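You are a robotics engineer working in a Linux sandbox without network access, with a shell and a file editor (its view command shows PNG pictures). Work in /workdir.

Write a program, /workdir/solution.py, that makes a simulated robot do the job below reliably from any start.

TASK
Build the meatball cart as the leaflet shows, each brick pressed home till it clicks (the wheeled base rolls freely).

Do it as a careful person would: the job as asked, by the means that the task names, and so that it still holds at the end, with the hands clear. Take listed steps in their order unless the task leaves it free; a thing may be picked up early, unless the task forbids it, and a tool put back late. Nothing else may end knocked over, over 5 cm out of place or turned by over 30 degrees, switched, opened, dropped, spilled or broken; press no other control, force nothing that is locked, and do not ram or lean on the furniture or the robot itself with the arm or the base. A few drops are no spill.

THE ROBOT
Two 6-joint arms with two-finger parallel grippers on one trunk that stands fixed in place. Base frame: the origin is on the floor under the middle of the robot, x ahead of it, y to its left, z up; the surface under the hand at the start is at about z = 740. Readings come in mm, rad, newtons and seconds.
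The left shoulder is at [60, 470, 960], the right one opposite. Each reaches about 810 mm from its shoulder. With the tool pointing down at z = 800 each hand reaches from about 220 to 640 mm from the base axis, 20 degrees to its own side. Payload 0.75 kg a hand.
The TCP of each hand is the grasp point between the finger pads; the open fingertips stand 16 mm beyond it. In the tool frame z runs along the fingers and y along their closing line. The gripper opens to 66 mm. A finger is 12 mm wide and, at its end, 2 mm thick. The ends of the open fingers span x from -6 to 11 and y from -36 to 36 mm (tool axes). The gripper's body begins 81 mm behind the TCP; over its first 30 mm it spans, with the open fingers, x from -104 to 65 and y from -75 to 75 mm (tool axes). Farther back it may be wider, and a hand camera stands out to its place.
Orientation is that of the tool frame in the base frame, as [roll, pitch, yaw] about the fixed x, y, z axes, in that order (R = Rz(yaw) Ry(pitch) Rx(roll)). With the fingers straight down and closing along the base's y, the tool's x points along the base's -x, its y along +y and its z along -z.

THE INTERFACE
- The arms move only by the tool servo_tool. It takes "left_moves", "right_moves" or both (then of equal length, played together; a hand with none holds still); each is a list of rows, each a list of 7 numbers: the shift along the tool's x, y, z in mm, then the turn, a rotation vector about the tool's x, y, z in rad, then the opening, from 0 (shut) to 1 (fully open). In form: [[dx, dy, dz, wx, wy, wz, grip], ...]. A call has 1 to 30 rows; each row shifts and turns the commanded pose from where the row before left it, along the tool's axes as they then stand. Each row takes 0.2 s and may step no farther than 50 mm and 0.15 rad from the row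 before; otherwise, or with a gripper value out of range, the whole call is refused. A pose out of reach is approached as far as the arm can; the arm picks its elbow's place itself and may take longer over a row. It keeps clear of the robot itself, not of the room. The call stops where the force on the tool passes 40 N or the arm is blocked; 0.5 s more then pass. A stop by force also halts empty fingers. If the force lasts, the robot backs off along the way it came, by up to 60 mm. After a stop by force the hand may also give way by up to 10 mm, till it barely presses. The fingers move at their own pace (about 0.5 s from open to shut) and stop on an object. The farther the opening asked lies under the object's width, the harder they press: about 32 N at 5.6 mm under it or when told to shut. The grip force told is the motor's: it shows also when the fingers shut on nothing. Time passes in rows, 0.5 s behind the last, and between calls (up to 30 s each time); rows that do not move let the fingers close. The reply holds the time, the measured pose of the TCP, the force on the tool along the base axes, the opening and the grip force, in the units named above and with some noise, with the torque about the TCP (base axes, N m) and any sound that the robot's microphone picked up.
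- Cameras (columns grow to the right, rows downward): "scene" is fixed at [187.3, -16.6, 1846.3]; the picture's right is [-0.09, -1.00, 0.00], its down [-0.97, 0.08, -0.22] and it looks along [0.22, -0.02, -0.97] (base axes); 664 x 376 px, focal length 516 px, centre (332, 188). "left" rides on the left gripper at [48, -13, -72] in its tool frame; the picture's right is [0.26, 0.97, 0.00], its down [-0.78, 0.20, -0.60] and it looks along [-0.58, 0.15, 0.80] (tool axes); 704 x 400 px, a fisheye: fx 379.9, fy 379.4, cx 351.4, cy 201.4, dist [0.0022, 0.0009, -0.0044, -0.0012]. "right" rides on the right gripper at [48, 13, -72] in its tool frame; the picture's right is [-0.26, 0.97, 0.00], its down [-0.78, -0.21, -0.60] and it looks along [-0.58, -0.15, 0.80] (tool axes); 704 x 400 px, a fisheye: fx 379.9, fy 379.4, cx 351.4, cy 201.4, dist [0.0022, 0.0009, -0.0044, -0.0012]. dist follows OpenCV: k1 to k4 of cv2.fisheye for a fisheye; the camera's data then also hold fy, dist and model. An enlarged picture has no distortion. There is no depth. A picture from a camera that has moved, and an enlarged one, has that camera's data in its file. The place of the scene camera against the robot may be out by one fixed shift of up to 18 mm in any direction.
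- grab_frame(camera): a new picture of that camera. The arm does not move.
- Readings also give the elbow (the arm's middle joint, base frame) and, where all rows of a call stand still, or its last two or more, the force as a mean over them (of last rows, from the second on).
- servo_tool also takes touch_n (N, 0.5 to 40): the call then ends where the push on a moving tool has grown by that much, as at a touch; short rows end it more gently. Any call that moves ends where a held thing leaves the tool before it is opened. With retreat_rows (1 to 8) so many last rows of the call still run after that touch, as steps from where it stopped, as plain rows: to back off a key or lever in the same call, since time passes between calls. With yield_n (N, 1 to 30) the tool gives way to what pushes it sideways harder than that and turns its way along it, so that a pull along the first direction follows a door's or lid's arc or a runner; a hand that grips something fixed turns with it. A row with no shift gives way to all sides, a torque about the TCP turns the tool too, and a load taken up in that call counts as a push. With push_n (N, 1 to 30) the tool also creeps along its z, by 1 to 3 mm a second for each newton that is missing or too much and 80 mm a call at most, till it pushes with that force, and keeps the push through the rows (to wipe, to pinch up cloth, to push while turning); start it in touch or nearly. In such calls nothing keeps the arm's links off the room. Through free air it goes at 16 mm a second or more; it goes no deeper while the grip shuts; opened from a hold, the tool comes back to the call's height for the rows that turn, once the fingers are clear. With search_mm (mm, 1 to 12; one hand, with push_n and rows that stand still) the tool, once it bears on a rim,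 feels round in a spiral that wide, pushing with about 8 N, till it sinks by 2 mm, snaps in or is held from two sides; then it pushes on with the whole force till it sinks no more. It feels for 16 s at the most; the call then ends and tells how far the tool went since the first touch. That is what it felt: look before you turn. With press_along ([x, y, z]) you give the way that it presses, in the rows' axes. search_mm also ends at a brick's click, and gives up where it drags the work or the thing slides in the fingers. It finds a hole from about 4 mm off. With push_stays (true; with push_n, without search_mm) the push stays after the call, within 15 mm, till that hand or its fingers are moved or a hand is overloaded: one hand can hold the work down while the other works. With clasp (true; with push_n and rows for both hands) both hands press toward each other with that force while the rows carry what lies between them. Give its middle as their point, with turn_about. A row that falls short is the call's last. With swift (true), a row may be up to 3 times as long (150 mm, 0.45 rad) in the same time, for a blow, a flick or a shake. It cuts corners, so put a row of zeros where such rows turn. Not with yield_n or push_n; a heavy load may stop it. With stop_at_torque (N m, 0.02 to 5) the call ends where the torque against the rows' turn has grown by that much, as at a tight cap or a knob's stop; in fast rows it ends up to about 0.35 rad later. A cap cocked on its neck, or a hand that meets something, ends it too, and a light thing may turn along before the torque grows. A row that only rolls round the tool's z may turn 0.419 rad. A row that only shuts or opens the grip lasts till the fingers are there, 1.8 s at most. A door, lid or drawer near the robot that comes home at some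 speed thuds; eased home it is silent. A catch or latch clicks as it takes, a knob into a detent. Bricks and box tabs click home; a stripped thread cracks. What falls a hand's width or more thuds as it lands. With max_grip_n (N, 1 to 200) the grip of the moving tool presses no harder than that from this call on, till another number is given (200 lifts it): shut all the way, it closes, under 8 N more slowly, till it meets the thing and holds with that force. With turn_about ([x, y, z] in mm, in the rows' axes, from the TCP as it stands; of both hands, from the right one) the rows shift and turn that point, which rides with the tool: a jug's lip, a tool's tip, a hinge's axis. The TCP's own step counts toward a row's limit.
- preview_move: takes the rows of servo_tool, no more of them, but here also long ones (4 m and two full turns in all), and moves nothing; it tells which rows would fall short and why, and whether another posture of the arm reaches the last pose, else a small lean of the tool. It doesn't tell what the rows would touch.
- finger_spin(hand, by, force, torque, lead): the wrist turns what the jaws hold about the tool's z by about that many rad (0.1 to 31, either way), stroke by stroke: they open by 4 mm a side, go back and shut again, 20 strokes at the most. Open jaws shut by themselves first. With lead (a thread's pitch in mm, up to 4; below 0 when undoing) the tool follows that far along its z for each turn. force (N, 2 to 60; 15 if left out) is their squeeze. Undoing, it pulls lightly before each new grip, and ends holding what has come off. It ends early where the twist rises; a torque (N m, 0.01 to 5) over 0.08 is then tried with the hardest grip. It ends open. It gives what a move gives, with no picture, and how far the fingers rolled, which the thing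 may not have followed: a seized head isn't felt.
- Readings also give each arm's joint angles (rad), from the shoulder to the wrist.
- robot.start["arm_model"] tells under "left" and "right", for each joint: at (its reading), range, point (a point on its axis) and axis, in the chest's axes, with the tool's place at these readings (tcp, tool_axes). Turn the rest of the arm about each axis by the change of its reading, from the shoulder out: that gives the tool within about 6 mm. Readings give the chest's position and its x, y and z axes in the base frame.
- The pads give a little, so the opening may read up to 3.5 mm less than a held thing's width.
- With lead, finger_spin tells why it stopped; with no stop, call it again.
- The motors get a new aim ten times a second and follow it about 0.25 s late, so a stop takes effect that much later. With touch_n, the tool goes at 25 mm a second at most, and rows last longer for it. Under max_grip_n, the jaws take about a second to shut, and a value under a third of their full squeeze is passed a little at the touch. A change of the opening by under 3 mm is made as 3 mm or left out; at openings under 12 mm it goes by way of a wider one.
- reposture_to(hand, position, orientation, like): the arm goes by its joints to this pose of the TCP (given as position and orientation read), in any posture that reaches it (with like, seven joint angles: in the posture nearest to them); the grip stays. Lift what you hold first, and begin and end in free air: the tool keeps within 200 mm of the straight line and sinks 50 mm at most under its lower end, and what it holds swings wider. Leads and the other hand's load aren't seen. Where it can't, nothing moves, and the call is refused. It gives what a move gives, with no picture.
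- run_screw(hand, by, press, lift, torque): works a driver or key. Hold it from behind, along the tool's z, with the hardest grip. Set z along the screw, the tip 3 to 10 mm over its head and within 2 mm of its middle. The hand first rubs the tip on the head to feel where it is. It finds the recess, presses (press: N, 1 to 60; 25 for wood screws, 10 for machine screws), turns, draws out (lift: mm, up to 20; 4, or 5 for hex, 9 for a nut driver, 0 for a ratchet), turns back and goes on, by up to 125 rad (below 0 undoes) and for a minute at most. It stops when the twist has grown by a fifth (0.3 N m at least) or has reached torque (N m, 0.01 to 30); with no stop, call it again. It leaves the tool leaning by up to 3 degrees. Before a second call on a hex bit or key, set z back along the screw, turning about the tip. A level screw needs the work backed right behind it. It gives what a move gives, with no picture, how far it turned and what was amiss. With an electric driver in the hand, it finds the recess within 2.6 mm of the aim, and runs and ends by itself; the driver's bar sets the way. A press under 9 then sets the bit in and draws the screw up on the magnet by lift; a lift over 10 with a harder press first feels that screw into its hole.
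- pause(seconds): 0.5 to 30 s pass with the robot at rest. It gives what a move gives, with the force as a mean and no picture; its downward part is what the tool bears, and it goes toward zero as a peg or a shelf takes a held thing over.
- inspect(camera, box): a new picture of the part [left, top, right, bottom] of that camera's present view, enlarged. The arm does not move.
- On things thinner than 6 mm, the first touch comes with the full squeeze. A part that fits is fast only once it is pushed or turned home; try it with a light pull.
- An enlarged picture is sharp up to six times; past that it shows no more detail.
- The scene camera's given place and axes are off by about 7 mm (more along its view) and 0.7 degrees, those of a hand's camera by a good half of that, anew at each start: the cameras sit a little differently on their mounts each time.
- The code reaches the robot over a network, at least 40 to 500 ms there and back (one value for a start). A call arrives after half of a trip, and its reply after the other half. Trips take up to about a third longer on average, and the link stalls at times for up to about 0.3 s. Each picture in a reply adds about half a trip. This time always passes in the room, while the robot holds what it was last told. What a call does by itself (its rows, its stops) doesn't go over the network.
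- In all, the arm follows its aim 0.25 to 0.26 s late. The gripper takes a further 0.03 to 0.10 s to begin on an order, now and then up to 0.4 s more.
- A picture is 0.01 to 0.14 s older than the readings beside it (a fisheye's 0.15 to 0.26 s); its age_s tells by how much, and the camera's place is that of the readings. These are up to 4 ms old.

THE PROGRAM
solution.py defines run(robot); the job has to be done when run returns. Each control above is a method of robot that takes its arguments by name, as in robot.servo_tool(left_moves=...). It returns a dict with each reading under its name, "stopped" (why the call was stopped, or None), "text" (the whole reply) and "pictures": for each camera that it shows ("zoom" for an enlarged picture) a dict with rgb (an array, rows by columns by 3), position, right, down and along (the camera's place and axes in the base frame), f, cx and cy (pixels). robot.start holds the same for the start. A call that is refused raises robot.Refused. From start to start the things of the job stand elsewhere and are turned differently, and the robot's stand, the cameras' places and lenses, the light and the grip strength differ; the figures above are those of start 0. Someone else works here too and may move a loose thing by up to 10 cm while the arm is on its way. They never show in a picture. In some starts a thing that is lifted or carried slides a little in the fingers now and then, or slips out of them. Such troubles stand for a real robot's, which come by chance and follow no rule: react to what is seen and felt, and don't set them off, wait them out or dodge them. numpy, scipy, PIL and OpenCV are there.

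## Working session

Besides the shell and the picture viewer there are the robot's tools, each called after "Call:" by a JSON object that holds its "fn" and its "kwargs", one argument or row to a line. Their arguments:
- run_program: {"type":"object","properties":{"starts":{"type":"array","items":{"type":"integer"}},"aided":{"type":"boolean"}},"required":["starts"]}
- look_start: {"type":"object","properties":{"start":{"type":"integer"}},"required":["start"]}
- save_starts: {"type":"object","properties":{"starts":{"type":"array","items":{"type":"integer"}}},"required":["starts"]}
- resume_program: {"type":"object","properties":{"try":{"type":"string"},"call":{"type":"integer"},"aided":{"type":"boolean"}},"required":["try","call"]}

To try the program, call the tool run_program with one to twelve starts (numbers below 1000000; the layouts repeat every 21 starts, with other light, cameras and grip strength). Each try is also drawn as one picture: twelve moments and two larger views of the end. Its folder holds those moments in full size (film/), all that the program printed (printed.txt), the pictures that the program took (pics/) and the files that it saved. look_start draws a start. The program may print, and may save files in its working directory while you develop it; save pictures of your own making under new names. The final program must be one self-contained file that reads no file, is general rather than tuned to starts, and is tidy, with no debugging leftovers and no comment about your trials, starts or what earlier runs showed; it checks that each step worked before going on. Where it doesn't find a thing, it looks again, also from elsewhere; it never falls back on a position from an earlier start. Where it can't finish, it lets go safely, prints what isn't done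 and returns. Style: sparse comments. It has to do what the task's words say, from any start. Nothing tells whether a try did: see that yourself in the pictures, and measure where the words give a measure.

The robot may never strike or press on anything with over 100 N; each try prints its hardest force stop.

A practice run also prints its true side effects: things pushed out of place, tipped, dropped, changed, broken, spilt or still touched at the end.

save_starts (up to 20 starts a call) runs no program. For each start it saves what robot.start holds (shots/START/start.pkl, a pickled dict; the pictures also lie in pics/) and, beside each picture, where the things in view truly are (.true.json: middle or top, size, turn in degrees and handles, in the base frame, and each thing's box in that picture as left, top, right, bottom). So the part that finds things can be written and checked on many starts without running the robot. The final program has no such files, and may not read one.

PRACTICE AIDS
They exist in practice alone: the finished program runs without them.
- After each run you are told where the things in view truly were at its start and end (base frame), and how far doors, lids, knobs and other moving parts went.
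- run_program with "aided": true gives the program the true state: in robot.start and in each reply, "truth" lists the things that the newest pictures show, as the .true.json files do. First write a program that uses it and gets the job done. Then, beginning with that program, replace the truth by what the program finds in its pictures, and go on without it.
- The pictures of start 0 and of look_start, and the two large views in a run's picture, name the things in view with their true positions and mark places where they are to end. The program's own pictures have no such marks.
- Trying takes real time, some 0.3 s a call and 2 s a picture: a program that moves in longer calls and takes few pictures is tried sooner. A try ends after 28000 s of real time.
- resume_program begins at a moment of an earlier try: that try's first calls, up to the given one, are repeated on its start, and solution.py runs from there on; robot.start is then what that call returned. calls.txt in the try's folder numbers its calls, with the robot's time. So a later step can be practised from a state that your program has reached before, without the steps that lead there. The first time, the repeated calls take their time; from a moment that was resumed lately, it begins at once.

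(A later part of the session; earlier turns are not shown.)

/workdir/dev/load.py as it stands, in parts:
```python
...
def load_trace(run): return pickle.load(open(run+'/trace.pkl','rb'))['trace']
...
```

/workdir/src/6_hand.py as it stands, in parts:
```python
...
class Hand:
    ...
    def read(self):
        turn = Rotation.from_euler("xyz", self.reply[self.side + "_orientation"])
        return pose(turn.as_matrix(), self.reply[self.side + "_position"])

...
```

```bash
cd /workdir; cat src/7_scene.py src/8_plan.py
```

```text
# ---------------------------------------------------------------- what is where

CELL, CORNER, CELLS = 5.0, np.array([0.0, -1000.0]), (240, 400)
LEAFLET_WIDTH, LEAFLET_HEIGHT, LEAFLET_LEAN = 420.0, 275.0, 0.38


def cells_of(points):
    index = ((np.asarray(points)[..., :2] - CORNER) // CELL).astype(int).clip(0, np.array(CELLS) - 1)
    return index[..., 0], index[..., 1]


def nearest_turn(W, like, period):
    """W, turned by its part's symmetry so that it is most like another pose."""
    turn = yaw_of(inv(W) @ like)
    return W @ flat(0, 0, 0, turn - wrap(turn, period))


def level(W):
    return flat(W[0, 3], W[1, 3], TABLE, yaw_of(W))


class Part:
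    def __init__(self, kind, W):
        self.kind, self.pose, self.votes = kind, W, {}

    @property
    def blocks(self):
        return placed_blocks(self.kind.blocks, self.pose)


class Scene:
    """The table, the leaflet and the loose parts. One Kalman filter holds the parts' poses and both arms' errors."""

    def __init__(self, hands):
        self.hands, self.parts = hands, []
        self.stock = list(STOCK)  # what ought to stand on the table
        self.last_seen = {}
        self.cover = spread(*ERRORS, *ERRORS)
        self.postures = [np.zeros(6) for _ in hands]
        self.inset = None  # how far each cell lies inside the table's edge
        self.leaflet, self.leaflet_half = None, 0.0

    def slot(self, owner):
        if isinstance(owner, Hand):
            return self.hands.index(owner) * len(ERRORS) + np.arange(len(ERRORS))
        return 2 * len(ERRORS) + 3 * self.parts.index(owner) + np.arange(3)

    def add(self, kind, W):
        self.parts.append(Part(kind, level(W)))
        self.cover = block_diag(self.cover, spread(40, 40, 0.5))
        return self.parts[-1]

    def remove(self, part):
        self.cover = np.delete(np.delete(self.cover, self.slot(part), 0), self.slot(part), 1)
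        self.parts.remove(part)
        self.last_seen[part.kind] = part.pose

    def loosen(self, part, mm):
        self.cover[self.slot(part), self.slot(part)] += np.square([mm, mm, mm / 40])

    def of_kind(self, kind):
        return [part for part in self.parts if part.kind is kind]

    def missing(self):
        return [kind for kind in dict.fromkeys(self.stock) if len(self.of_kind(kind)) < self.stock.count(kind)]

    def sensitivity(self, hand, q, point, part=None):
        H = np.zeros((6, len(self.cover)))
        H[:, self.slot(hand)] = hand.arm.levers(q, point)
        if part:
            H[[0, 1, 5], self.slot(part)] = -1
        return H

    def doubt(self, hand, q, part):
        """How far off a part may appear, in mm."""
        H = self.sensitivity(hand, q, part.pose[:3, 3], part)[:2]
        return np.sqrt(np.trace(H @ self.cover @ H.T))

    def absorb(self, hand, pic, part, fit):
        """Corrects the filter by one sighting."""
        camera = hand.arm.tips(pic.q) @ inv(hand.fingers)
        seen = camera @ fit.T
        miss = gap_between(nearest_turn(seen, part.pose, part.kind.period), part.pose)
        miss[5] *= part.kind.nx > 1
        ray = np.r_[seen[:3, 3] - camera[:3, 3], 0, 0, 0]
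        by_size = 0.3 * np.linalg.norm(ray) / (pic.f * np.hypot(*part.kind.half))
        noise = (3 * both_axes(seen[:3, :3]) @ fit.cover @ both_axes(seen[:3, :3]).T
                 + np.outer(ray, ray) * by_size ** 2 + spread(0.15, 0.15, 0.2, 0.004, 0.004, 0.002))
        H = self.sensitivity(hand, pic.q, seen[:3, 3], part)

        def surprise():
            return miss @ np.linalg.solve(H @ self.cover @ H.T + noise, miss)

        if surprise() > 25:
            self.loosen(part, 1 + np.hypot(*miss[:2]) + 40 * abs(miss[5]))
        trace("absorb", pic.call, hand.side, part.kind.name, fit.support, fit.quality, miss, surprise(), np.linalg.norm(ray))  # dbg
        gain = np.linalg.solve(H @ self.cover @ H.T + noise * max(1, surprise() / 6), H @ self.cover).T
        change = gain @ miss
        self.cover -= gain @ H @ self.cover
        self.cover = (self.cover + self.cover.T) / 2
        for each in self.hands:
            each.arm.correct(each.arm.errors + change[self.slot(each)])
        for each in self.parts:
            x, y, turn = change[self.slot(each)]
            each.pose = pose(rot(EZ * turn) @ each.pose[:3, :3], each.pose[:3, 3] + (x, y, 0))

    def view(self, hand, pic):
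        """The picture from where the filter puts its camera, with what lies off the table masked."""
        n, wobble = self.hands.index(hand), self.slot(hand)[18:]
        keep = np.exp(-np.linalg.norm(pic.q - self.postures[n]) / 0.5)
        self.postures[n] = pic.q
        self.cover[wobble] *= keep
        self.cover[:, wobble] *= keep
        self.cover[wobble, wobble] += (1 - keep ** 2) * ERRORS[18:] ** 2
        hand.arm.correct(np.r_[hand.arm.errors[:18], hand.arm.errors[18:] * keep])
        camera = hand.arm.tips(pic.q) @ inv(hand.fingers)
        H = self.sensitivity(hand, pic.q, camera[:3, 3])[2:5]
        sigma = np.sqrt(np.diag(H @ self.cover @ H.T)) / (camera[2, 3] - TABLE, 1, 1)
        view = View(pic, camera, min(0.045, 0.005 + 1.5 * sigma.max()), hand.blockers(pic))
        if self.inset is not None:
            ground = view.ground()
            view.mask_out((self.inset[cells_of(ground)] <= 0) | (self.leaflet_gaps(ground) < -3))
        return view

    def list_parts(self, hand, pic):
        """Adds to the candidates what one picture of the survey shows."""
        view = self.view(hand, pic)
        for fit in sorted(view.detect(KINDS), key=lambda fit: (STOCK.count(fit.kind), -fit.count)):
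            if view.slack > 0.025 and (fit.kind.ny == 1 or fit.quality < 0.7):
                continue
            W = hand.arm.tips(pic.q) @ inv(hand.fingers) @ fit.T
            gaps = [apart(W, part.pose) / (12 + min(40, 3 * self.doubt(hand, pic.q, part)) * (part.kind is fit.kind))
                    for part in self.parts]
            part = self.parts[np.argmin(gaps)] if min(gaps, default=1) < 1 else self.add(fit.kind, W)
            for kind, vote in fit.votes.items():
                part.votes[kind] = part.votes.get(kind, 0) + vote
            if part.kind is not fit.kind and max(part.votes, key=part.votes.get) is fit.kind:
                part.kind, part.pose = fit.kind, level(W)
                self.loosen(part, 10)
            if part.kind is fit.kind:
                self.absorb(hand, pic, part, fit)
        return view

    def take_stock(self):
        """Keeps the candidates that best make up the leaflet's parts."""
        votes = np.array([[part.votes.get(kind, 0) for kind in STOCK] for part in self.parts]).reshape(-1, len(STOCK))
        chosen = {self.parts[a]: STOCK[b] for a, b in zip(*linear_sum_assignment(-votes)) if votes[a, b] > 0.35}
        for part in list(self.parts):
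            note("  ", part.kind.name, part.pose[:2, 3].round(), round(np.degrees(yaw_of(part.pose))), {k.name[:9]: round(float(v), 1) for k, v in part.votes.items()}, "" if chosen.get(part) is part.kind else "-> " + (chosen[part].name if part in chosen else "dropped")) if chosen.get(part) is not part.kind else 0  # dbg
            if part not in chosen:
                self.remove(part)
            elif part.kind is not chosen[part]:
                part.kind = chosen[part]
                self.loosen(part, 6)

    def chart(self, views):
        """Finds the table's top and the foot of the leaflet."""
        wood, rim = np.zeros(CELLS, bool), np.zeros(CELLS, bool)
        for view in views:
            ground = view.ground()
            near = np.linalg.norm(ground - view.camera[:3, 3], axis=-1) < 800
            wood[cells_of(ground[swell(view.wood, -2) & near])] = True
            for blob in blobs(swell(swell(view.colour["white"], 2), -2)):
                if blob.sum() > 1800:
                    rim[cells_of(ground[blob & near & swell(view.wood, 5)])] = True
        top = max(blobs(swell(swell(wood, -2), 2)), key=np.sum)
        hull = cv2.convexHull(np.argwhere(top)[:, ::-1].astype(np.int32))
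        top = cv2.fillConvexPoly(np.zeros(CELLS, np.uint8), hull, 1)
        self.inset = cv2.distanceTransform(swell(top, 1).astype(np.uint8), cv2.DIST_L2, 5) * CELL
        points = (np.argwhere(rim) + 0.5) * CELL + CORNER
        points = points[points[:, 0] > 420]
        while len(points) > 20:
            lines = [(np.sum(np.abs(depths - d) < 4), yaw, d) for yaw in np.arange(-0.4, 0.41, 0.01)
                     for depths in [points @ (np.cos(yaw), np.sin(yaw))]
                     for d in [np.argmax(np.bincount((depths / 4).astype(int).clip(0))) * 4 + 2]]
            count, yaw, d = max(lines)
            if count < 20:
                break
            local = apply(inv(flat(0, 0, 0, yaw) @ shift(d)), np.c_[points, np.zeros(len(points))])
            low, high = np.percentile(local[np.abs(local[:, 0]) < 4, 1], (1, 99))
            self.leaflet = flat(0, 0, 0, yaw) @ shift(d - 3, (low + high) / 2, TABLE)
            self.leaflet_half = LEAFLET_WIDTH / 2 + abs(LEAFLET_WIDTH - high + low) / 2 + 5
            points = points[local[:, 0] < -25]

    def learn(self, shots):
        """Calibrates the arms on the survey's pictures, then reads the pictures again."""
        for hand, pic in shots:
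            self.list_parts(hand, pic)
            pic.gradients.clear()
        self.chart(self.view(hand, pic) for hand, pic in shots)
        for part in list(self.parts):
            self.remove(part)
        self.cover *= 2
        for hand, pic in shots:
            self.list_parts(hand, pic)
            pic.gradients.clear()
        self.take_stock()

    def study(self, hand, pic, focus=None):
        """Brings the parts in a picture up to date. Returns their fits."""
        view, fits = self.view(hand, pic), {}
        if focus in self.parts:
            self.loosen(focus, 1.0)
        for part in sorted(self.parts, key=lambda part: part is not focus):
            shown = view.cover(part.kind, part.pose) & ~view.covered & ~view.taken
            if shown.sum() < 60:
                continue
            span = 1.5 * np.clip(round(1 + 1.3 * self.doubt(hand, pic.q, part)), 2, 5)
            fit = view.fit(part.kind, part.pose, span, np.array([-1.5, 0, 1.5]) / np.hypot(*part.kind.half), view.taken, 2)
            trace("track", pic.call, part.kind, fit.T, fit.support, fit.quality, fit.count, fit.share, part is focus, view.blockers)  # dbg
            if fit.quality > 0.5 or (fit.support > 0.6 and fit.count > 35 and part is focus):
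                fits[part] = fit
                view.taken |= swell(fit.mask, 2)
            elif share(view.wood, shown) > 0.7 and shown.sum() > 0.4 * fit.mask.sum() and fit.share > 0.3:
                note("gone:", part.kind.name, part.pose[:2, 3].round(), pic.call)  # dbg
                self.remove(part)
            else:
                view.taken |= shown & (fit.share < 0.4)
        for fit in view.detect(list(dict.fromkeys(self.stock))):
            others = sorted((part for part in self.of_kind(fit.kind) if part not in fits), key=lambda p: apart(p.pose, fit.pose))
            there = [part for part in self.parts if apart(part.pose, fit.pose) < 12]
            if others and others[0] in there:
                part = others[0]
            elif fit.quality < 0.68 or any(part in fits or part.kind in fit.votes for part in there):
                continue
            elif fit.kind in self.missing():
                part = self.add(fit.kind, fit.pose)
            elif others and apart(others[0].pose, fit.pose) < 130:
                part = others[0]
            else:
                continue
            note("found:", part.kind.name, part.pose[:2, 3].round(), "->", fit.pose[:2, 3].round(), round(fit.quality, 2), pic.call)  # dbg
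            trace("track", pic.call, part.kind, fit.T, fit.support, fit.quality, fit.count, fit.share, part is focus, view.blockers)  # dbg
            self.loosen(part, apart(part.pose, fit.pose) + 5)
            part.pose = nearest_turn(level(fit.pose), part.pose, part.kind.period)
            fits[part] = fit
        for part, fit in fits.items():
            self.absorb(hand, pic, part, fit)
        return fits

    def leaflet_gaps(self, points):
        if self.leaflet is None:
            return np.full(np.shape(points)[:-1], 1000.0)
        x, y, z = np.moveaxis(apply(inv(self.leaflet), points), -1, 0)
        face = z * np.sin(LEAFLET_LEAN) - x * np.cos(LEAFLET_LEAN)
        return np.maximum.reduce([face, np.abs(y) - self.leaflet_half, z - LEAFLET_HEIGHT])

    def blocks(self, without=None):
        return np.vstack([np.zeros((0, 7))] + [part.blocks for part in self.parts if part is not without])

    def clearance(self, points, blocks):
        """The least distance of some points from the blocks and the leaflet, up to 25 mm."""
        gap = min(25.0, self.leaflet_gaps(points).min() - 3)
        points = points[points[:, 2] < blocks[:, 6].max(initial=0) + 25]
        if len(points):
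            size = np.hypot(blocks[:, 3:4], blocks[:, 4:5]) + 25
            near = ((blocks[:, :2] + size > points[:, :2].min(0)) & (blocks[:, :2] - size < points[:, :2].max(0))).all(1)
            gap = block_gaps(points, blocks[near & (blocks[:, 6] + 25 > points[:, 2].min())]).min(initial=gap)
        return gap

    def route(self, hand, goal, margin):
        """Waypoints, in the arm's polar terms, of the lowest clear way to a pose."""
        arm, outline, blocks = hand.arm, hand.outline(), self.blocks()
        a, b = arm.polar(hand.tips), arm.polar(goal)

        def clear(v, w):
            count = 2 + int(np.abs((v - w) * (max(v[1], w[1]), 1, 1, 130, 130, 130)).max() / 12)
            for X in map(arm.from_polar, np.linspace(v, w, count)):
                points = apply(X, outline)
                if (min(self.clearance(points, blocks), points[:, 2].min() - TABLE) < margin
                        or not 150 < arm.extent(X) < STRETCH):
                    return False
            return True

        for radius, height in itertools.product((1000, 450, 330), np.arange(min(a[2], b[2]), 1080, 10)):
            ends = [np.r_[v[:2], max(v[2], height), v[3:]] for v in (a, b)]
            way = [ends[0], *(np.r_[v[0], min(v[1], radius), v[2:]] for v in ends), ends[1]]
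            if all(clear(v, w) for v, w in zip(way, way[1:])):
                return [a, *way, b]
        raise Trouble("no clear way for the " + hand.side + " hand")


# ---------------------------------------------------------------- choosing grips and places

PUSH_REACH = 570.0
NO_WAY = 1e6
STUD_COST = 14
TILTS = (0, 0.13, -0.13, 0.28, -0.28, 0.45, -0.45, 0.62, -0.62, 0.76, -0.76)


class Grasp:
    """The fingertips' pose in a part's frame, the width between them, and how awkward that is."""

    def __init__(self, frame, offset, height, tilt, width, cost):
        self.pose = frame @ shift(offset, 0, height) @ pose(rot(EY * tilt) @ DOWN)
        self.width, self.tilt, self.offset = width, tilt, offset
        self.cost = cost + 0.3 * abs(offset) + 7 * abs(tilt)


@functools.cache
def grasps(kind):
    found = []
    overlaps = (13, 9.5, 6.5) if kind.form in ("box", "round") and kind.height > PLATE else (7 if kind is BASE else 13,)
    for yaw in np.arange(0, 6.28, {"round": np.pi / 8, "slope": np.pi}.get(kind.form, np.pi / 2)):
        length, side = kind.half if abs(np.cos(yaw)) > 0.5 else kind.half[::-1]
        most = {"round": 2, "slope": 4}.get(kind.form, length - 5)
        for offset, overlap, tilt in itertools.product((0, 2, -2, 4, -4, 6, -6, 12, -12, 20, -20), overlaps, TILTS):
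            if side < 32 and abs(offset) <= most:
                height = max(kind.height - overlap, 0.8 + 5 * abs(np.sin(tilt)))
                cost = 0.35 * (13 - overlap) + 6 * (side > 30) + 2 * (side > length)
                found.append(Grasp(flat(0, 0, 0, yaw), offset, height, tilt, 2 * side, cost))
    if kind is BASE:  # across two studs that stand corner to corner
        for yaw, tilt in itertools.product(np.arange(1, 8, 2) * np.pi / 4, TILTS):
            found.append(Grasp(flat(0, 0, DECK, yaw), np.clip(-8 * tilt, -3.8, 3.8), 0.5 + 5 * abs(np.sin(tilt)), tilt,
                               PITCH * np.sqrt(2) + 2 * STUD_R, STUD_COST))
    return sorted(found, key=lambda grasp: grasp.cost)


def turns_of(kind):
    return [flat(0, 0, 0, yaw) for yaw in np.arange(0, 6.28, kind.period)]


class Move:
    """A hand takes a part with some grasp and opening, and brings it to a goal."""

    def __init__(self, cost, hand, part, grasp, opening, goal=None):
        self.cost, self.hand, self.part, self.grasp, self.opening, self.goal = cost, hand, part, grasp, opening, goal


def best(moves):
    return min((move for move in moves if move and move.cost < NO_WAY), key=lambda move: move.cost, default=None)


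def distances(points, point):
    return np.linalg.norm((points - point)[..., :2], axis=-1)


def excess(value, limit):
    return np.maximum(value - limit, 0)


def berth(kind):
    """How far from the cart's middle a part has to lie: the late ones are taken beside a tall cart."""
    return 130.0 if kind in (WINDOW, ROOF, RIDGE, SLOPE, LAMP) else 95.0


class Planner:
    def __init__(self, scene):
        self.scene = scene
        self.builder, self.site = None, None

    def room(self, hand, X, opening, blocks):
        """How far the open hand stays from everything at a pose."""
        points = hand_points(round(min(opening, OPEN), 1))
        placed = apply(X, points)
        return min(self.scene.clearance(placed, blocks), placed[points[:, 2] < -20, 2].min() - TABLE - 5)

    def strain(self, hand, X, reach=REACH):
        """A cost for postures near the arm's limits."""
        if not (hand.arm.reaches(X, reach) and hand.arm.reaches(shift(z=45) @ X, STRETCH - 5)):
            return NO_WAY
        q = np.abs(hand.arm.joints(X))
        return max(0, hand.arm.extent(X) - 535) / 15 + 0.3 * q[5] + 8 * max(0, q[5] - 2.7) + q[3]

    def take(self, hand, part, grasp, W=None):
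        X, blocks = (part.pose if W is None else W) @ grasp.pose, self.scene.blocks(without=part)
        cost, opening = self.strain(hand, X), None
        if cost < NO_WAY:
            for gap in (7.0, 5.0, 3.5, 2.5)[2 * (part.kind is BASE):]:
                opening = min(grasp.width + 2 * gap, OPEN)
                room = self.room(hand, X, opening, blocks)
                if room > min(gap, 4):
                    break
            cost += 0.4 * (7 - gap) + 2.5 * max(0, 3 - room) + NO_WAY * (room < 0.8)
        return Move(grasp.cost + cost, hand, part, grasp, opening)

    def seat_cost(self, hand, X, width):
        cost = self.strain(hand, X, PUSH_REACH)
        if cost < NO_WAY:
            room = self.room(hand, X, width + 4, self.scene.blocks())
            cost += 2 * max(0, 3.5 - room) + NO_WAY * (room < 1.0)
        return cost

    def seatings(self, hand, cart, kind, place):
        """The grasps with which a part can be pressed on, each with its cost and the part's pose on the cart."""
        found = []
        for grasp in grasps(kind):
            if abs(grasp.tilt) < 0.2 and abs(grasp.offset) < 8 and grasp.width < 60:
                cost, T = min(((self.seat_cost(hand, cart.pose @ place @ turn @ grasp.pose, grasp.width), place @ turn)
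                               for turn in turns_of(kind)), key=lambda option: option[0])
                if cost < NO_WAY:
                    found.append((grasp, cost + 20 * abs(grasp.tilt) + 0.3 * abs(grasp.offset), T))
        return sorted(found, key=lambda option: option[0].cost + option[1])

    def direct(self, hand, part, seatings, W=None):
        """The best way to take a part straight to its seat."""
        chosen = Move(NO_WAY, hand, part, None, None)
        for grasp, cost, T in seatings:
            if grasp.cost + cost > chosen.cost:
                break
            move = self.take(hand, part, grasp, W)
            move.cost, move.goal = move.cost + cost, T
            chosen = best([chosen, move]) or chosen
        return chosen

    def takes(self, part):
        """For each hand and lean of the hand, the best ways to take a part."""
        found = {}
        for hand, grasp in itertools.product(self.scene.hands, grasps(part.kind)):
            key = hand, grasp.tilt
            if key not in found or grasp.cost < found[key].cost:
                move = self.take(hand, part, grasp)
                found[key] = best([move, found.get(key, move)]) or move
        return sorted((move for move in found.values() if move.cost < NO_WAY), key=lambda move: move.cost)

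    def spots(self):
        """Points on the table, with their distances from its edge and from the leaflet."""
        scene = self.scene
        spots = np.array([(x, y, TABLE) for x in range(150, 760, 10) for y in range(-850, 851, 10)], float)
        spots = spots[scene.inset[cells_of(spots)] > 0]
        return spots, scene.inset[cells_of(spots)], scene.leaflet_gaps(spots)

    def set_down(self, take, spots, costs, blocks, yaws, judge, patience):
        """Completes a move with the best of some spots that the hand can serve; judge adds a cost for what follows."""
        hand, chosen = take.hand, None
        near = distances(spots, hand.arm.shoulder) < REACH + 5 + 215 * abs(np.sin(take.grasp.tilt))
        for n in np.flatnonzero(near)[np.argsort(costs[near])]:
            if patience < 0 or costs[n] >= NO_WAY or chosen and take.cost + costs[n] + 1.5 > chosen.cost:
                break
            goals = [flat(*spots[n], yaw) for yaw in yaws(spots[n])]
            strains = [self.strain(hand, W @ take.grasp.pose) for W in goals]
            for m in np.argsort(strains)[:3]:
                if strains[m] < NO_WAY and self.room(hand, goals[m] @ take.grasp.pose, take.grasp.width + 10, blocks) > 6:
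                    patience -= 1
                    move = copy.copy(take)
                    move.cost, move.goal = take.cost + costs[n] + strains[m] + judge(goals[m]), goals[m]
                    chosen = best([move, chosen or move])
        return chosen

    def transfer(self, part, judge=lambda W: 0.0, avoid=()):
        """A move that brings a part to a free spot within the building hand's reach, or at least nearer to it."""
        spots, inset, leaflet = self.spots()
        size, blocks = np.hypot(*part.kind.sole[:, :2].T).max(), self.scene.blocks(without=part)
        bodies = np.array([other.blocks[0] for other in self.scene.parts if other is not part])
        gaps = block_gaps(spots, bodies).min(1) - size
        radius = distances(spots, self.builder.arm.shoulder)
        costs = (excess(radius, 520) / 12 + excess(300, radius) / 10 + excess(45, gaps) / 5 + excess(80, inset - size) / 12
                 + distances(spots, part.pose[:3, 3]) / 200 + NO_WAY * ((gaps < 14) | (inset < size + 20) | (leaflet < size + 30)))
        for point, keep_off in [(self.site[:3, 3], berth(part.kind)), *((point, 70) for point in avoid)]:
            spare = distances(spots, point) - size - keep_off
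            costs += excess(40, spare) / 8 + NO_WAY * (spare < 5)
        yaws = np.arange(12) * np.pi / 6
        return best(self.set_down(take, spots, costs, blocks, lambda spot: yaws, judge, 8) for take in self.takes(part))

    def in_the_way(self, points):
        """For points on the table, how far inside the cart's berth there each loose part would lie."""
        parts = [part for part in self.scene.parts if part.kind.form != "base"]
        gaps = block_gaps(points, np.array([part.blocks[0] for part in parts]).reshape(-1, 7))
        return parts, np.array([berth(part.kind) for part in parts]) - gaps

    def choose_site(self, base):
        """Picks the hand that will build, and a roomy place where the base points at its shoulder."""
        spots, inset, leaflet = self.spots()
        parts, inside = self.in_the_way(spots)
        crowding = 5 * (inside > 0).sum(1) + (inside + 40).clip(0, 40).sum(1) / 25
        moves = []
        for take in self.takes(base):
            shoulder = take.hand.arm.shoulder
            radius = distances(spots, shoulder)
            far = sum(distances(part.pose[:3, 3], shoulder) > 560 for part in parts)
            costs = (far + crowding + excess(np.abs(radius - 410), 20) / 10 + excess(150, inset) / 10 + excess(200, leaflet) / 12
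                     + excess(150, np.abs(spots[:, 1]) + 0.5 * spots[:, 0] - 250) / 15 + distances(spots, base.pose[:3, 3]) / 300
                     + NO_WAY * ((radius > 485) | (inset < 95) | (leaflet < 110)))

            def yaws(spot):
                return np.arctan2(*(spot - shoulder)[1::-1]) + np.array([-0.4, 0.4, np.pi - 0.4, np.pi + 0.4])

            moves.append(self.set_down(take, spots, costs, np.zeros((0, 7)), yaws, lambda W: 0.0, 4))
        move = best(moves)
        if move:
            self.builder, self.site = move.hand, move.goal
        return move
```

```bash
cd /workdir; cat src/9_job.py; cat solution.py; cat dev/load.py; cat dev/n.sh; cat dev/show.py; cat dev/ed.py
```

```text
# ---------------------------------------------------------------- the job

def lookouts(radius, tilt, azimuths):
    return [(azimuth, radius, 1050, 0, tilt, 0) for azimuth in azimuths]


# For the left arm; the right one's are mirrored.
PARK = (0.3, 333, 1050, 0, 0.44, 0)
SURVEY = lookouts(333, 0.44, (0.3, -0.12, -0.54, -0.92, -1.25)) + lookouts(450, 0.3, (-0.85, -0.5, -0.1))
SECOND_LOOKS = lookouts(280, 0.5, (0.1, -0.33, -0.73, -1.1)) + lookouts(430, 0.35, (-1.05, -0.68, -0.3, 0.15))


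class Job:
    def __init__(self, robot):
        self.hands = [Hand(robot, side) for side in ("left", "right")]
        self.scene = Scene(self.hands)
        self.planner = Planner(self.scene)
        self.cart_kind = BASE

    def lookout(self, hand, place):
        return hand.arm.from_polar(np.array(place) * (hand.outward, 1, 1, 1, 1, 1))

    def travel(self, hand, goal, still=0):
        """Goes to a pose over whatever is in between; the other hand makes room first."""
        way = self.scene.route(hand, goal, 14)
        path = [X for v, w in zip(way, way[1:]) if np.abs((v - w) * (300, 1, 1, 100, 100, 100)).max() > 0.5
                for X in eased(lambda t: hand.arm.from_polar(v + (w - v) * t), 35 if hand.load else 45)] or [goal]
        other = self.hands[hand is self.hands[0]]
        if min(apart(X, other.tips) for X in path) < 340 and apart(other.tips, self.lookout(other, PARK)) > 30:
            self.park(other)
        hand.follow(path, still)

    def park(self, hand):
        way = self.scene.route(hand, self.lookout(hand, PARK), 14)
        hand.follow([X for v, w in zip(way, way[1:]) if np.abs(v - w).max() > 0.01
                     for X in eased(lambda t: hand.arm.from_polar(v + (w - v) * t), 45)])

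    def survey(self):
        shots = []
        for hand in self.hands:
            hand.grip = OPEN
            hand.anchor()
            self.park(hand)
        for hand in self.hands:
            pics = []
            for place in SURVEY:
                self.travel(hand, self.lookout(hand, place), still=2)
                pics.append(hand.picture())
            hand.find_fingers(pics)
            shots += [(hand, pic) for pic in pics]
        trace("shots", shots)  # dbg
        self.scene.learn(shots)

    def look(self, hand, focus=None):
        pic = hand.picture()
        if hand.load and not (hand.holding and hand.refit(pic)):
            raise Trouble(f"the {hand.load.name} is not seen in the fingers")
        fits = self.scene.study(hand, pic, focus)
        note("  look", focus.kind.name if focus else "", (round(fits[focus].support, 2), round(fits[focus].count)) if focus in fits else "not seen" if focus else "")  # dbg
        return focus in fits

    def vantage(self, hand, point, distance, roll=0.0):
        """A pose from which the hand's camera sees a point, or None."""
        camera, azimuth = inv(hand.fingers), np.arctan2(*(point - hand.arm.shoulder)[1::-1])
        for tilt in (0.35, 0.15, 0.55, -0.05, -0.25):
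            R = rot(EZ * azimuth) @ rot(EY * tilt) @ DOWN @ rot(EZ * roll)
            X = pose(R, point - R @ apply(camera, (0, -0.1 * distance, distance)))
            if hand.arm.reaches(X) and self.scene.clearance(apply(X, hand.outline()), self.scene.blocks()) > 20:
                return X

    def glance(self, point, focus=None, distance=240.0, roll=0.0):
        """Looks at a point on the table with the nearer hand."""
        for hand in sorted(self.hands, key=lambda hand: np.linalg.norm(point - hand.arm.shoulder)):
            X = self.vantage(hand, point, distance, roll)
            if X is not None:
                self.travel(hand, X, still=2)
                return self.look(hand, focus)
        return False

    def locate(self, kind):
        """The parts of a kind. Without any, looks round where one was last, then over the whole table."""
        scene = self.scene
        if kind in scene.last_seen and not scene.of_kind(kind):
            middle = level(scene.last_seen[kind])[:3, 3]
            for point in [middle, *(middle + 110 * circle(5))]:
                if not scene.of_kind(kind):
                    self.glance(point)
        for place, hand in itertools.product(SECOND_LOOKS + SURVEY, self.hands):
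            if not scene.of_kind(kind):
                self.travel(hand, self.lookout(hand, place), still=2)
                self.look(hand)
        if not scene.of_kind(kind):
            raise Trouble(f"the {kind.name} is nowhere to be seen")
        return scene.of_kind(kind)

    def confirm(self, part):
        """Looks from other sides for a part that did not show, and forgets it if it still does not."""
        for roll in (0.0, 1.2, -1.2):
            if part not in self.scene.parts or self.glance(part.pose[:3, 3], part, roll=roll):
                return
        if part in self.scene.parts:
            self.scene.remove(part)

    def pick(self, move):
        hand, part, grasp, planned = move.hand, move.part, move.grasp, move.part.pose
        note("pick", part.kind.name, hand.side, part.pose[:2, 3].round(), "cost", round(move.cost), "tilt", grasp.tilt, "off", grasp.offset, "z", grasp.pose[2, 3].round(1), "open", move.opening)  # dbg
        hand.grip = move.opening
        self.travel(hand, shift(z=max(55 - grasp.pose[2, 3], 24)) @ planned @ grasp.pose, still=2)
        if not self.look(hand, part):
            self.confirm(part)
            raise Trouble(f"the {part.kind.name} was not where it had been")
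        if apart(planned, part.pose) > 15 or self.planner.take(hand, part, grasp).cost >= NO_WAY:
            raise Trouble(f"the {part.kind.name} needs another grip")
        gap = (move.opening - grasp.width) / 2
        if gap < 4:
            hand.glide(shift(z=max(part.kind.height + STUD_H + 3 - grasp.pose[2, 3], 5)) @ part.pose @ grasp.pose, still=1)
            self.look(hand, part)
            hand.creep(shift(z=max(part.kind.height + 2 - grasp.pose[2, 3], 5)) @ part.pose @ grasp.pose, 0.2 + 0.2 * gap, 1.0)
        hand.glide(part.pose @ grasp.pose, 8)
        hand.creep(part.pose @ grasp.pose, 0.9, 0.7, tries=10)
        miss = gap_between(hand.tips, part.pose @ grasp.pose)
        note("  at grasp", miss * DEG, hand.force)  # dbg
        if miss[2] < -2:
            raise Trouble(f"the fingers came down on something at the {part.kind.name}")
        hand.close_on(part.kind, part.pose, grasp)
        self.scene.remove(part)
        note("  shut", hand.opening, hand.reply[hand.side + "_grip_force"])  # dbg
        hand.glide(shift(z=20) @ hand.tips, still=1)
        self.look(hand)

    def release(self, hand, gap, rise):
        hand.relax()
        hand.set_grip(min(hand.width + 2 * gap, OPEN))
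        hand.load = None
        hand.glide(shift(z=rise) @ hand.tips, 8, still=1)

    def put_down(self, hand, W):
        kind = hand.load
        note("put", kind.name, W[:2, 3].round())  # dbg
        self.travel(hand, shift(z=25) @ W @ inv(hand.hold), still=2)
        self.look(hand)
        if self.scene.clearance(apply(W, kind.sole), self.scene.blocks()) < 5:
            raise Trouble("the place for the " + kind.name + " is taken")
        hand.glide(shift(z=-2) @ W @ inv(hand.hold), 8)
        part = self.scene.add(kind, hand.tips @ hand.hold)
        note("  down", gap_between(hand.tips @ hand.hold, W) * DEG, hand.force)  # dbg
        self.release(hand, 3.5, max(55 + TABLE - hand.tips[2, 3], 24))
        self.look(hand, part)

    def passage(self, kind, place):
        """The height of the neighbours that a part has to slide down, and the ways that lead from them."""
        blocks = np.array([block for block in self.cart_kind.blocks if block[6] > place[2, 3] + STUD_H + 1]).reshape(-1, 7)
        foot = apply(place, kind.shape.points[kind.shape.kinds == FOOT])
        gate, away = STUD_H, []
        for way in (EX, -EX, EY, -EY):
            met = block_gaps(foot - 2 * way, blocks).min(0) < 0
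            if met.any():
                gate = max(gate, blocks[met, 6].max() - place[2, 3])
                away.append(way)
        return gate, away

    def mount(self, hand, cart, place):
        kind = hand.load
        gate, away = self.passage(kind, place)
        aside, size = 1.8 * sum(away, np.zeros(3)), np.hypot(*kind.half)

        def over(height, offset=np.zeros(3)):
            return cart.pose @ shift(*offset + EZ * height) @ place @ inv(hand.hold)

        def where():
            return twist(inv(cart.pose) @ hand.tips @ hand.hold @ inv(place) @ shift(*place[:3, 3])) - np.r_[place[:3, 3], 0, 0, 0]

        note("mount", kind.name, "gate", gate, away, "roll", hand.arm.joints(over(0))[5].round(2))  # dbg
        self.travel(hand, over(cart.kind.height + STUD_H + 12 - place[2, 3]), still=2)
        if not self.look(hand, cart):
            raise Trouble("the cart was not where it had been")
        for attempt in range(14):
            hand.glide(over(gate + 4, aside), 8, still=1)
            self.look(hand, cart)
            note("  hover", where() * DEG)  # dbg
            if len(away) == 1:
                hand.creep(over(gate + 3.5, aside), 0.8, 2, hand.hold, size)
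                hand.glide(over(STUD_H + 3.5, aside), 5, still=1)
                self.look(hand, cart)
                note("  low", where() * DEG, hand.force)  # dbg
                if where()[2] > gate - 2:
                    continue
            top = STUD_H if len(away) < 2 else gate
            hand.creep(over(top + 1.8), 0.45, 1.0, hand.hold, size)
            clicks, heights = hand.clicks, [where()[2]]
            while np.linalg.norm(hand.force) < 36 and hand.clicks == clicks:
                note("    ", where() * DEG, hand.force)  # dbg
                stalled = len(heights) > 2 and heights[-3] - heights[-1] < 0.6
                if stalled and heights[-1] > STUD_H - 1 and hand.force[2] > (22 if heights[-1] < STUD_H + 1 else 12):
                    break
                miss = gap_between(hand.tips @ hand.hold, over(0) @ hand.hold) * 0.45
                bearing = heights[-1] < top + 0.7 and len(heights) > 1 and heights[-2] - heights[-1] < 0.5
                miss[2] = -0.4 if bearing else -1.3
                hand.nudge(miss, hand.hold, size, 2.0 * bearing)
                heights.append(where()[2])
            note("    ", where() * DEG, hand.force)  # dbg
            if hand.clicks > clicks:
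                break
            hand.relax()
            hand.play([hand.aim])
            self.look(hand, cart)
            note("  stuck", where() * DEG, hand.force)  # dbg
            if where()[2] < 3:
                raise SystemExit("engaged, no click")
        else:
            raise SystemExit("no fit")
        self.cart_kind = cart.kind.joined(kind, place)
        self.scene.stock = [self.cart_kind] + self.scene.stock[1:]
        self.scene.stock.remove(kind)
        cart.pose = level(hand.tips @ hand.hold @ inv(place))
        cart.kind = self.cart_kind
        self.scene.loosen(cart, 2)
        self.release(hand, 2, 30)
        self.look(hand, cart)

    def shift_part(self, move):
        if not move:
            raise Trouble("no way to take a part")
        self.pick(move)
        self.put_down(move.hand, move.goal)

    def set_up(self):
        planner, base = self.planner, self.locate(BASE)[0]
        move = planner.choose_site(base)
        if move:
            parts, inside = planner.in_the_way(move.goal[None, :3, 3])
            if inside.max(initial=0) > 0:
                return self.shift_part(planner.transfer(parts[inside.argmax()]))
        self.shift_part(move)
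        return True

    def add(self, kind, place):
        planner, parts, cart = self.planner, self.locate(kind), self.locate(self.cart_kind)[0]
        seatings = planner.seatings(planner.builder, cart, kind, place)
        move = best(planner.direct(planner.builder, part, seatings) for part in parts)
        if move:
            self.pick(move)
            self.mount(move.hand, cart, move.goal)
            return True
        least = seatings[0][0].cost + seatings[0][1]
        self.shift_part(best(planner.transfer(part, lambda W: min(25.0, planner.direct(planner.builder, part, seatings, W).cost - least))
                             for part in parts))

    def recover(self):
        for hand in self.hands:
            if hand.load and hand.holding:
                raise SystemExit("loaded")
            if hand.load:
                self.scene.last_seen[hand.load], hand.load = hand.tips, None
            if hand.grip == 0:
                hand.set_grip(min(hand.opening + 8, OPEN))
            if hand.adrift or hand.tips[2, 3] < TABLE + 50:
                hand.glide(shift(z=45) @ hand.tips)
            if hand.adrift:
                hand.anchor()

    def persist(self, action, *args):
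        for _ in range(8):
            try:
                if action(*args):
                    return
            except Trouble as trouble:
                note("TROUBLE", trouble)  # dbg
                self.recover()
        raise SystemExit("gave up")
exec(open('/workdir/dev/load.py').read())
def run(robot):
    try: main(Counted(robot))
    except SystemExit as e: print('EXIT',e)
    finally: save_trace(robot)
def main(robot):
    J=Job(robot);J.survey()
    note('missing',[k.name for k in J.scene.missing()])
    J.persist(J.set_up)
    for n,(step,kind,place) in enumerate(LEAFLET):
        J.persist(J.add,kind,place);note('DONE',n,kind.name,'cpu',round(time.process_time()))
    print('all done')
import glob,os,pickle,time,json
import numpy as np
np.set_printoptions(precision=2,suppress=True,linewidth=200)
TRACE=[];CALLS=[0]
np.set_printoptions(legacy='1.25')
def note(*a):
    with open('notes.txt','a') as f: print(f'[{CALLS[0]}]',*a,file=f)
def trace(what,*a):
    if what=='call': return CALLS[0]
    if what=='track': a=(a[0],a[1].name if a[1].name!='cart' else len(a[1].bulk)-5,*a[2:-1],[(None if n==0 else [k.name for k in KINDS if k.shape is s][:1],T) for n,(s,T) in enumerate(a[-1])])
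    if what=='shots': a=([(h.side,p.call,p.q,p.opening,h.fingers) for h,p in a[0]],)
    TRACE.append((what,CALLS[0],*a))
for _f in sorted(glob.glob(globals().get('SRC','/workdir/src')+'/*.py')):
    exec(compile(open(_f).read(),_f,'exec'),globals())
class Counted:
    def __init__(s,robot): s._r=robot;s.start=robot.start;s.Refused=robot.Refused
    def __getattr__(s,n):
        f=getattr(s._r,n)
        def call(*a,**k):
            CALLS[0]+=1;r=f(*a,**k)
            if n!='inspect': TRACE.append(('reply',CALLS[0],n,{a:b for a,b in r.items() if a not in('pictures','text')}))
            if r.get('heard'): note('heard',r['heard'])
            return r
        return call
def save_trace(robot): pickle.dump(dict(trace=TRACE,start={k:v for k,v in robot.start.items() if k!='pictures'}),open('trace.pkl','wb'))
def load_pic(run,call):
    calls=[int(l.split()[0]) for l in open(run+'/calls.txt') if 'inspect' in l]
    f=sorted(glob.glob(run+'/pics/*_zoom.png'),key=lambda f:int(os.path.basename(f).split('_')[0]))[calls.index(call)]
    d=json.load(open(f[:-3]+'json'));d['rgb']=cv2.imread(f)[:,:,::-1]
    p=Picture(d);p.call=call;return p
def overlay(pic,items,scale=1.0,crop=None):
    im=pic.rgb.copy()
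    if scale!=1: im=cv2.resize(im,None,fx=scale,fy=scale,interpolation=cv2.INTER_CUBIC)
    for it in items:
        shape,T=it[:2]; bl=it[2] if len(it)>2 else ()
        P,t,k=visible_edges(pic,shape,T,bl)
        for (u,v),kk in zip(pic.project(apply(T,P)),k):
            cv2.circle(im,(int(((u+.5)*scale-.5)*16),int(((v+.5)*scale-.5)*16)),14,[(0,255,0),(255,0,255),(0,255,255),(255,255,0)][kk],-1,cv2.LINE_AA,4)
    return im
def sheet(ims,out,cols=3):
    h=max(i.shape[0] for i in ims);w=max(i.shape[1] for i in ims)
    W=np.zeros((h*((len(ims)+cols-1)//cols),w*cols,3),np.uint8)
    for n,i in enumerate(ims): W[n//cols*h:n//cols*h+i.shape[0],n%cols*w:n%cols*w+i.shape[1]]=i
    cv2.imwrite(out,W[:,:,::-1])
NAMES={'dark grey wheeled base':BASE,'blue two-by-four brick':BLUE,'white one-by-four brick':BAR,'light green round brick':GREEN,'yellow three-by-four building plate':COUNTER,'grey round brick':GREY,'black two-by-two building plate':LID,'orange two-by-two brick':ORANGE,'white round brick':BOWLS,'red round brick':CHILLI,'brown round brick':SOY,'white one-by-four window frame':WINDOW,'red two-by-eight building plate':ROOF,'red two-by-three sloped brick':SLOPE}
def truth(start):
    seen={}
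    for c in ['scene','left','right']:
        for t in json.load(open(f'/workdir/shots/{start}/pics/000_{c}.true.json'))['things']: seen[(t['name'],tuple(t['centre']))]=t
    return [(NAMES[t['name']],flat(*t['centre'][:2],740,np.radians(t['yaw']))) for t in seen.values()]

BYNAME={k.name:k for k in KINDS}
def cart_at(n):
    k=BASE
    for _,kind,T in LEAFLET[:n]: k=k.joined(kind,T)
    return k
def kind_of(x): return BYNAME[x] if isinstance(x,str) else cart_at(x)
def load_trace(run): return pickle.load(open(run+'/trace.pkl','rb'))['trace']
DEG=np.array([1,1,1,57.3,57.3,57.3])
#!/bin/bash
# n.sh run [pattern to drop]
cut -c1-170 /workdir/runs/$1*/notes.txt | grep -v -E "dropped|fingers (l|r)|${2:-xxxx}" | sed -E 's/ +/ /g; s/\[ /[/g; s/ \]/]/g'
# show.py run calls [o=overlay] [z=zoom on focus]
import sys
exec(open('/workdir/dev/load.py').read())
ims=[];opt=sys.argv[-1] if not sys.argv[-1][0].isdigit() else '';args=sys.argv[1:-1] if opt else sys.argv[1:]
for run,calls in zip(args[::2],args[1::2]):
  run=glob.glob(f'/workdir/runs/{run}*')[0];TR=load_trace(run)
  for c in map(int,calls.split(',')):
    pic=load_pic(run,c);T=[t for t in TR if t[0]=='track' and t[2]==c]
    items=[(kind_of(t[3]).shape,t[4]) for t in T]+[(kind_of(t[3]).shape,t[4]) for t in TR if t[0]=='held' and t[2]==c]
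    sc=2 if 'z' in opt else 1
    im=overlay(pic,items if 'o' in opt else [],sc)
    if 'g' in opt: im=(255*(im/255.)**.6).astype(np.uint8)
    if 'z' in opt:
        f=[(kind_of(t[3]),t[4]) for t in TR if t[0]=='held' and t[2]==c]+[(kind_of(t[3]),t[4]) for t in T if t[9]]
        u,v=(pic.project(apply(f[0][1],[0,0,f[0][0].height/2]))*2).clip(250,1408-250).astype(int) if f else (704,704);im=im[v-250:v+250,u-250:u+250].copy()
    if 's' in opt: im=cv2.resize(im,None,fx=.7,fy=.7,interpolation=cv2.INTER_AREA)
    cv2.putText(im,str(c),(5,25),0,.9,(255,255,0),2);ims.append(im)
sheet(ims,'/tmp/s.png',min(len(ims),4 if ('z' in opt or 's' in opt) else 3))
def sub(f,a,b):
    f='/workdir/src/'+f+'.py';s=open(f).read(); assert s.count(a)==1,(f,a,s.count(a)); open(f,'w').write(s.replace(a,b))
def cut(f,a,b,new):
    "replace from the start of a up to (not including) b; b=None: to the end"
    f='/workdir/src/'+f+'.py';s=open(f).read(); assert s.count(a)==1,(f,a,s.count(a));i=s.index(a);j=len(s) if b is None else s.index(b,i+1)
    open(f,'w').write(s[:i]+new+s[j:])
```

```bash
cd /workdir; dev/n.sh 017_start2 | tail -60; tail -15 runs/017_start2/calls.txt | cut -c1-200
```

```text
[36] missing []
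[36] pick wheeled base right [443. -78.] cost 27 tilt 0 off 0 z 24.6 open 66.0
[38] found: white 1x4 brick [445. 192.] -> [446. 195.] 0.46 38
[38] look wheeled base (0.78, 360)
[40] look wheeled base (0.8, 366)
[54] crept 14 [-0.08 0.35 -0.27 -0.05 0.05 0.06]
[61] crept 6 [0.06 -0.31 -0.48 -0.01 -0.07 -0.07]
[61] at grasp [0.06 -0.31 -0.48 -0.01 -0.07 -0.07] [12.1 11.2 -4.9]
[62] shut 62.8 33.5
[64] held 0.32 137 [0.43 0.06 0.23 0.52 0.36 0.44] | slid 0.79 [-5.44 -0.03 -0. -0.01 -0.05 0.47]
[64] look 
[64] put wheeled base [510. -570.]
[66] held 0.82 372 [0.05 -0.03 -0.01 -0.06 0.03 -0.] | slid 0.82 
[66] look 
[67] down [-2.51 0.22 0.06 -0.04 0.48 -0.14] [1.5 -1.3 7.6]
[71] look wheeled base (0.85, 393)
[71] pick blue 2x4 brick right [295. -197.] cost 2 tilt 0 off 0 z 9.7 open 45.6
[73] look blue 2x4 brick (0.86, 195)
[83] crept 9 [0.59 0.83 -0.54 0.1 -0.04 -0.12]
[83] at grasp [0.59 0.83 -0.54 0.1 -0.04 -0.12] [-0.4 -1.6 -4.4]
[84] shut 30.4 33.1
[86] held 0.87 172 [0.27 0.02 0.08 -0.24 -0.15 0.05] | slid 0.87 
[86] look 
[86] mount blue 2x4 brick gate 4.3 [] roll 1.15
[88] held 0.81 160 [0.27 0.03 -0.02 0.17 -0.02 0.22] | slid 0.81 
[88] look wheeled base not seen
[88] TROUBLE the cart was not where it had been
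74 113.0 s servo_tool
75 113.8 s servo_tool
76 114.5 s servo_tool
77 115.3 s servo_tool
78 116.0 s servo_tool
79 116.8 s servo_tool
80 117.6 s servo_tool
81 118.3 s servo_tool
82 119.1 s servo_tool
83 119.9 s servo_tool
84 121.4 s servo_tool
85 123.0 s servo_tool
86 123.0 s inspect
87 128.8 s servo_tool
88 128.8 s inspect
```

```bash
cd /workdir; python3 dev/show.py 017_start2 71,86,88 og; python3 - <<'E'
exec(open('/workdir/dev/load.py').read())
TR=load_trace('/workdir/runs/017_start2')
for t in TR:
    if t[0]=='track' and t[2] in(88,): print(t[3],t[5:9])
E
```

```text
wheeled base (0.5879979105829122, 0.29923759131829336, 67.03176180645198, 0.20891364902506965)
yellow 3x4 plate (0.0, 0.0, 0, 0.0)
```

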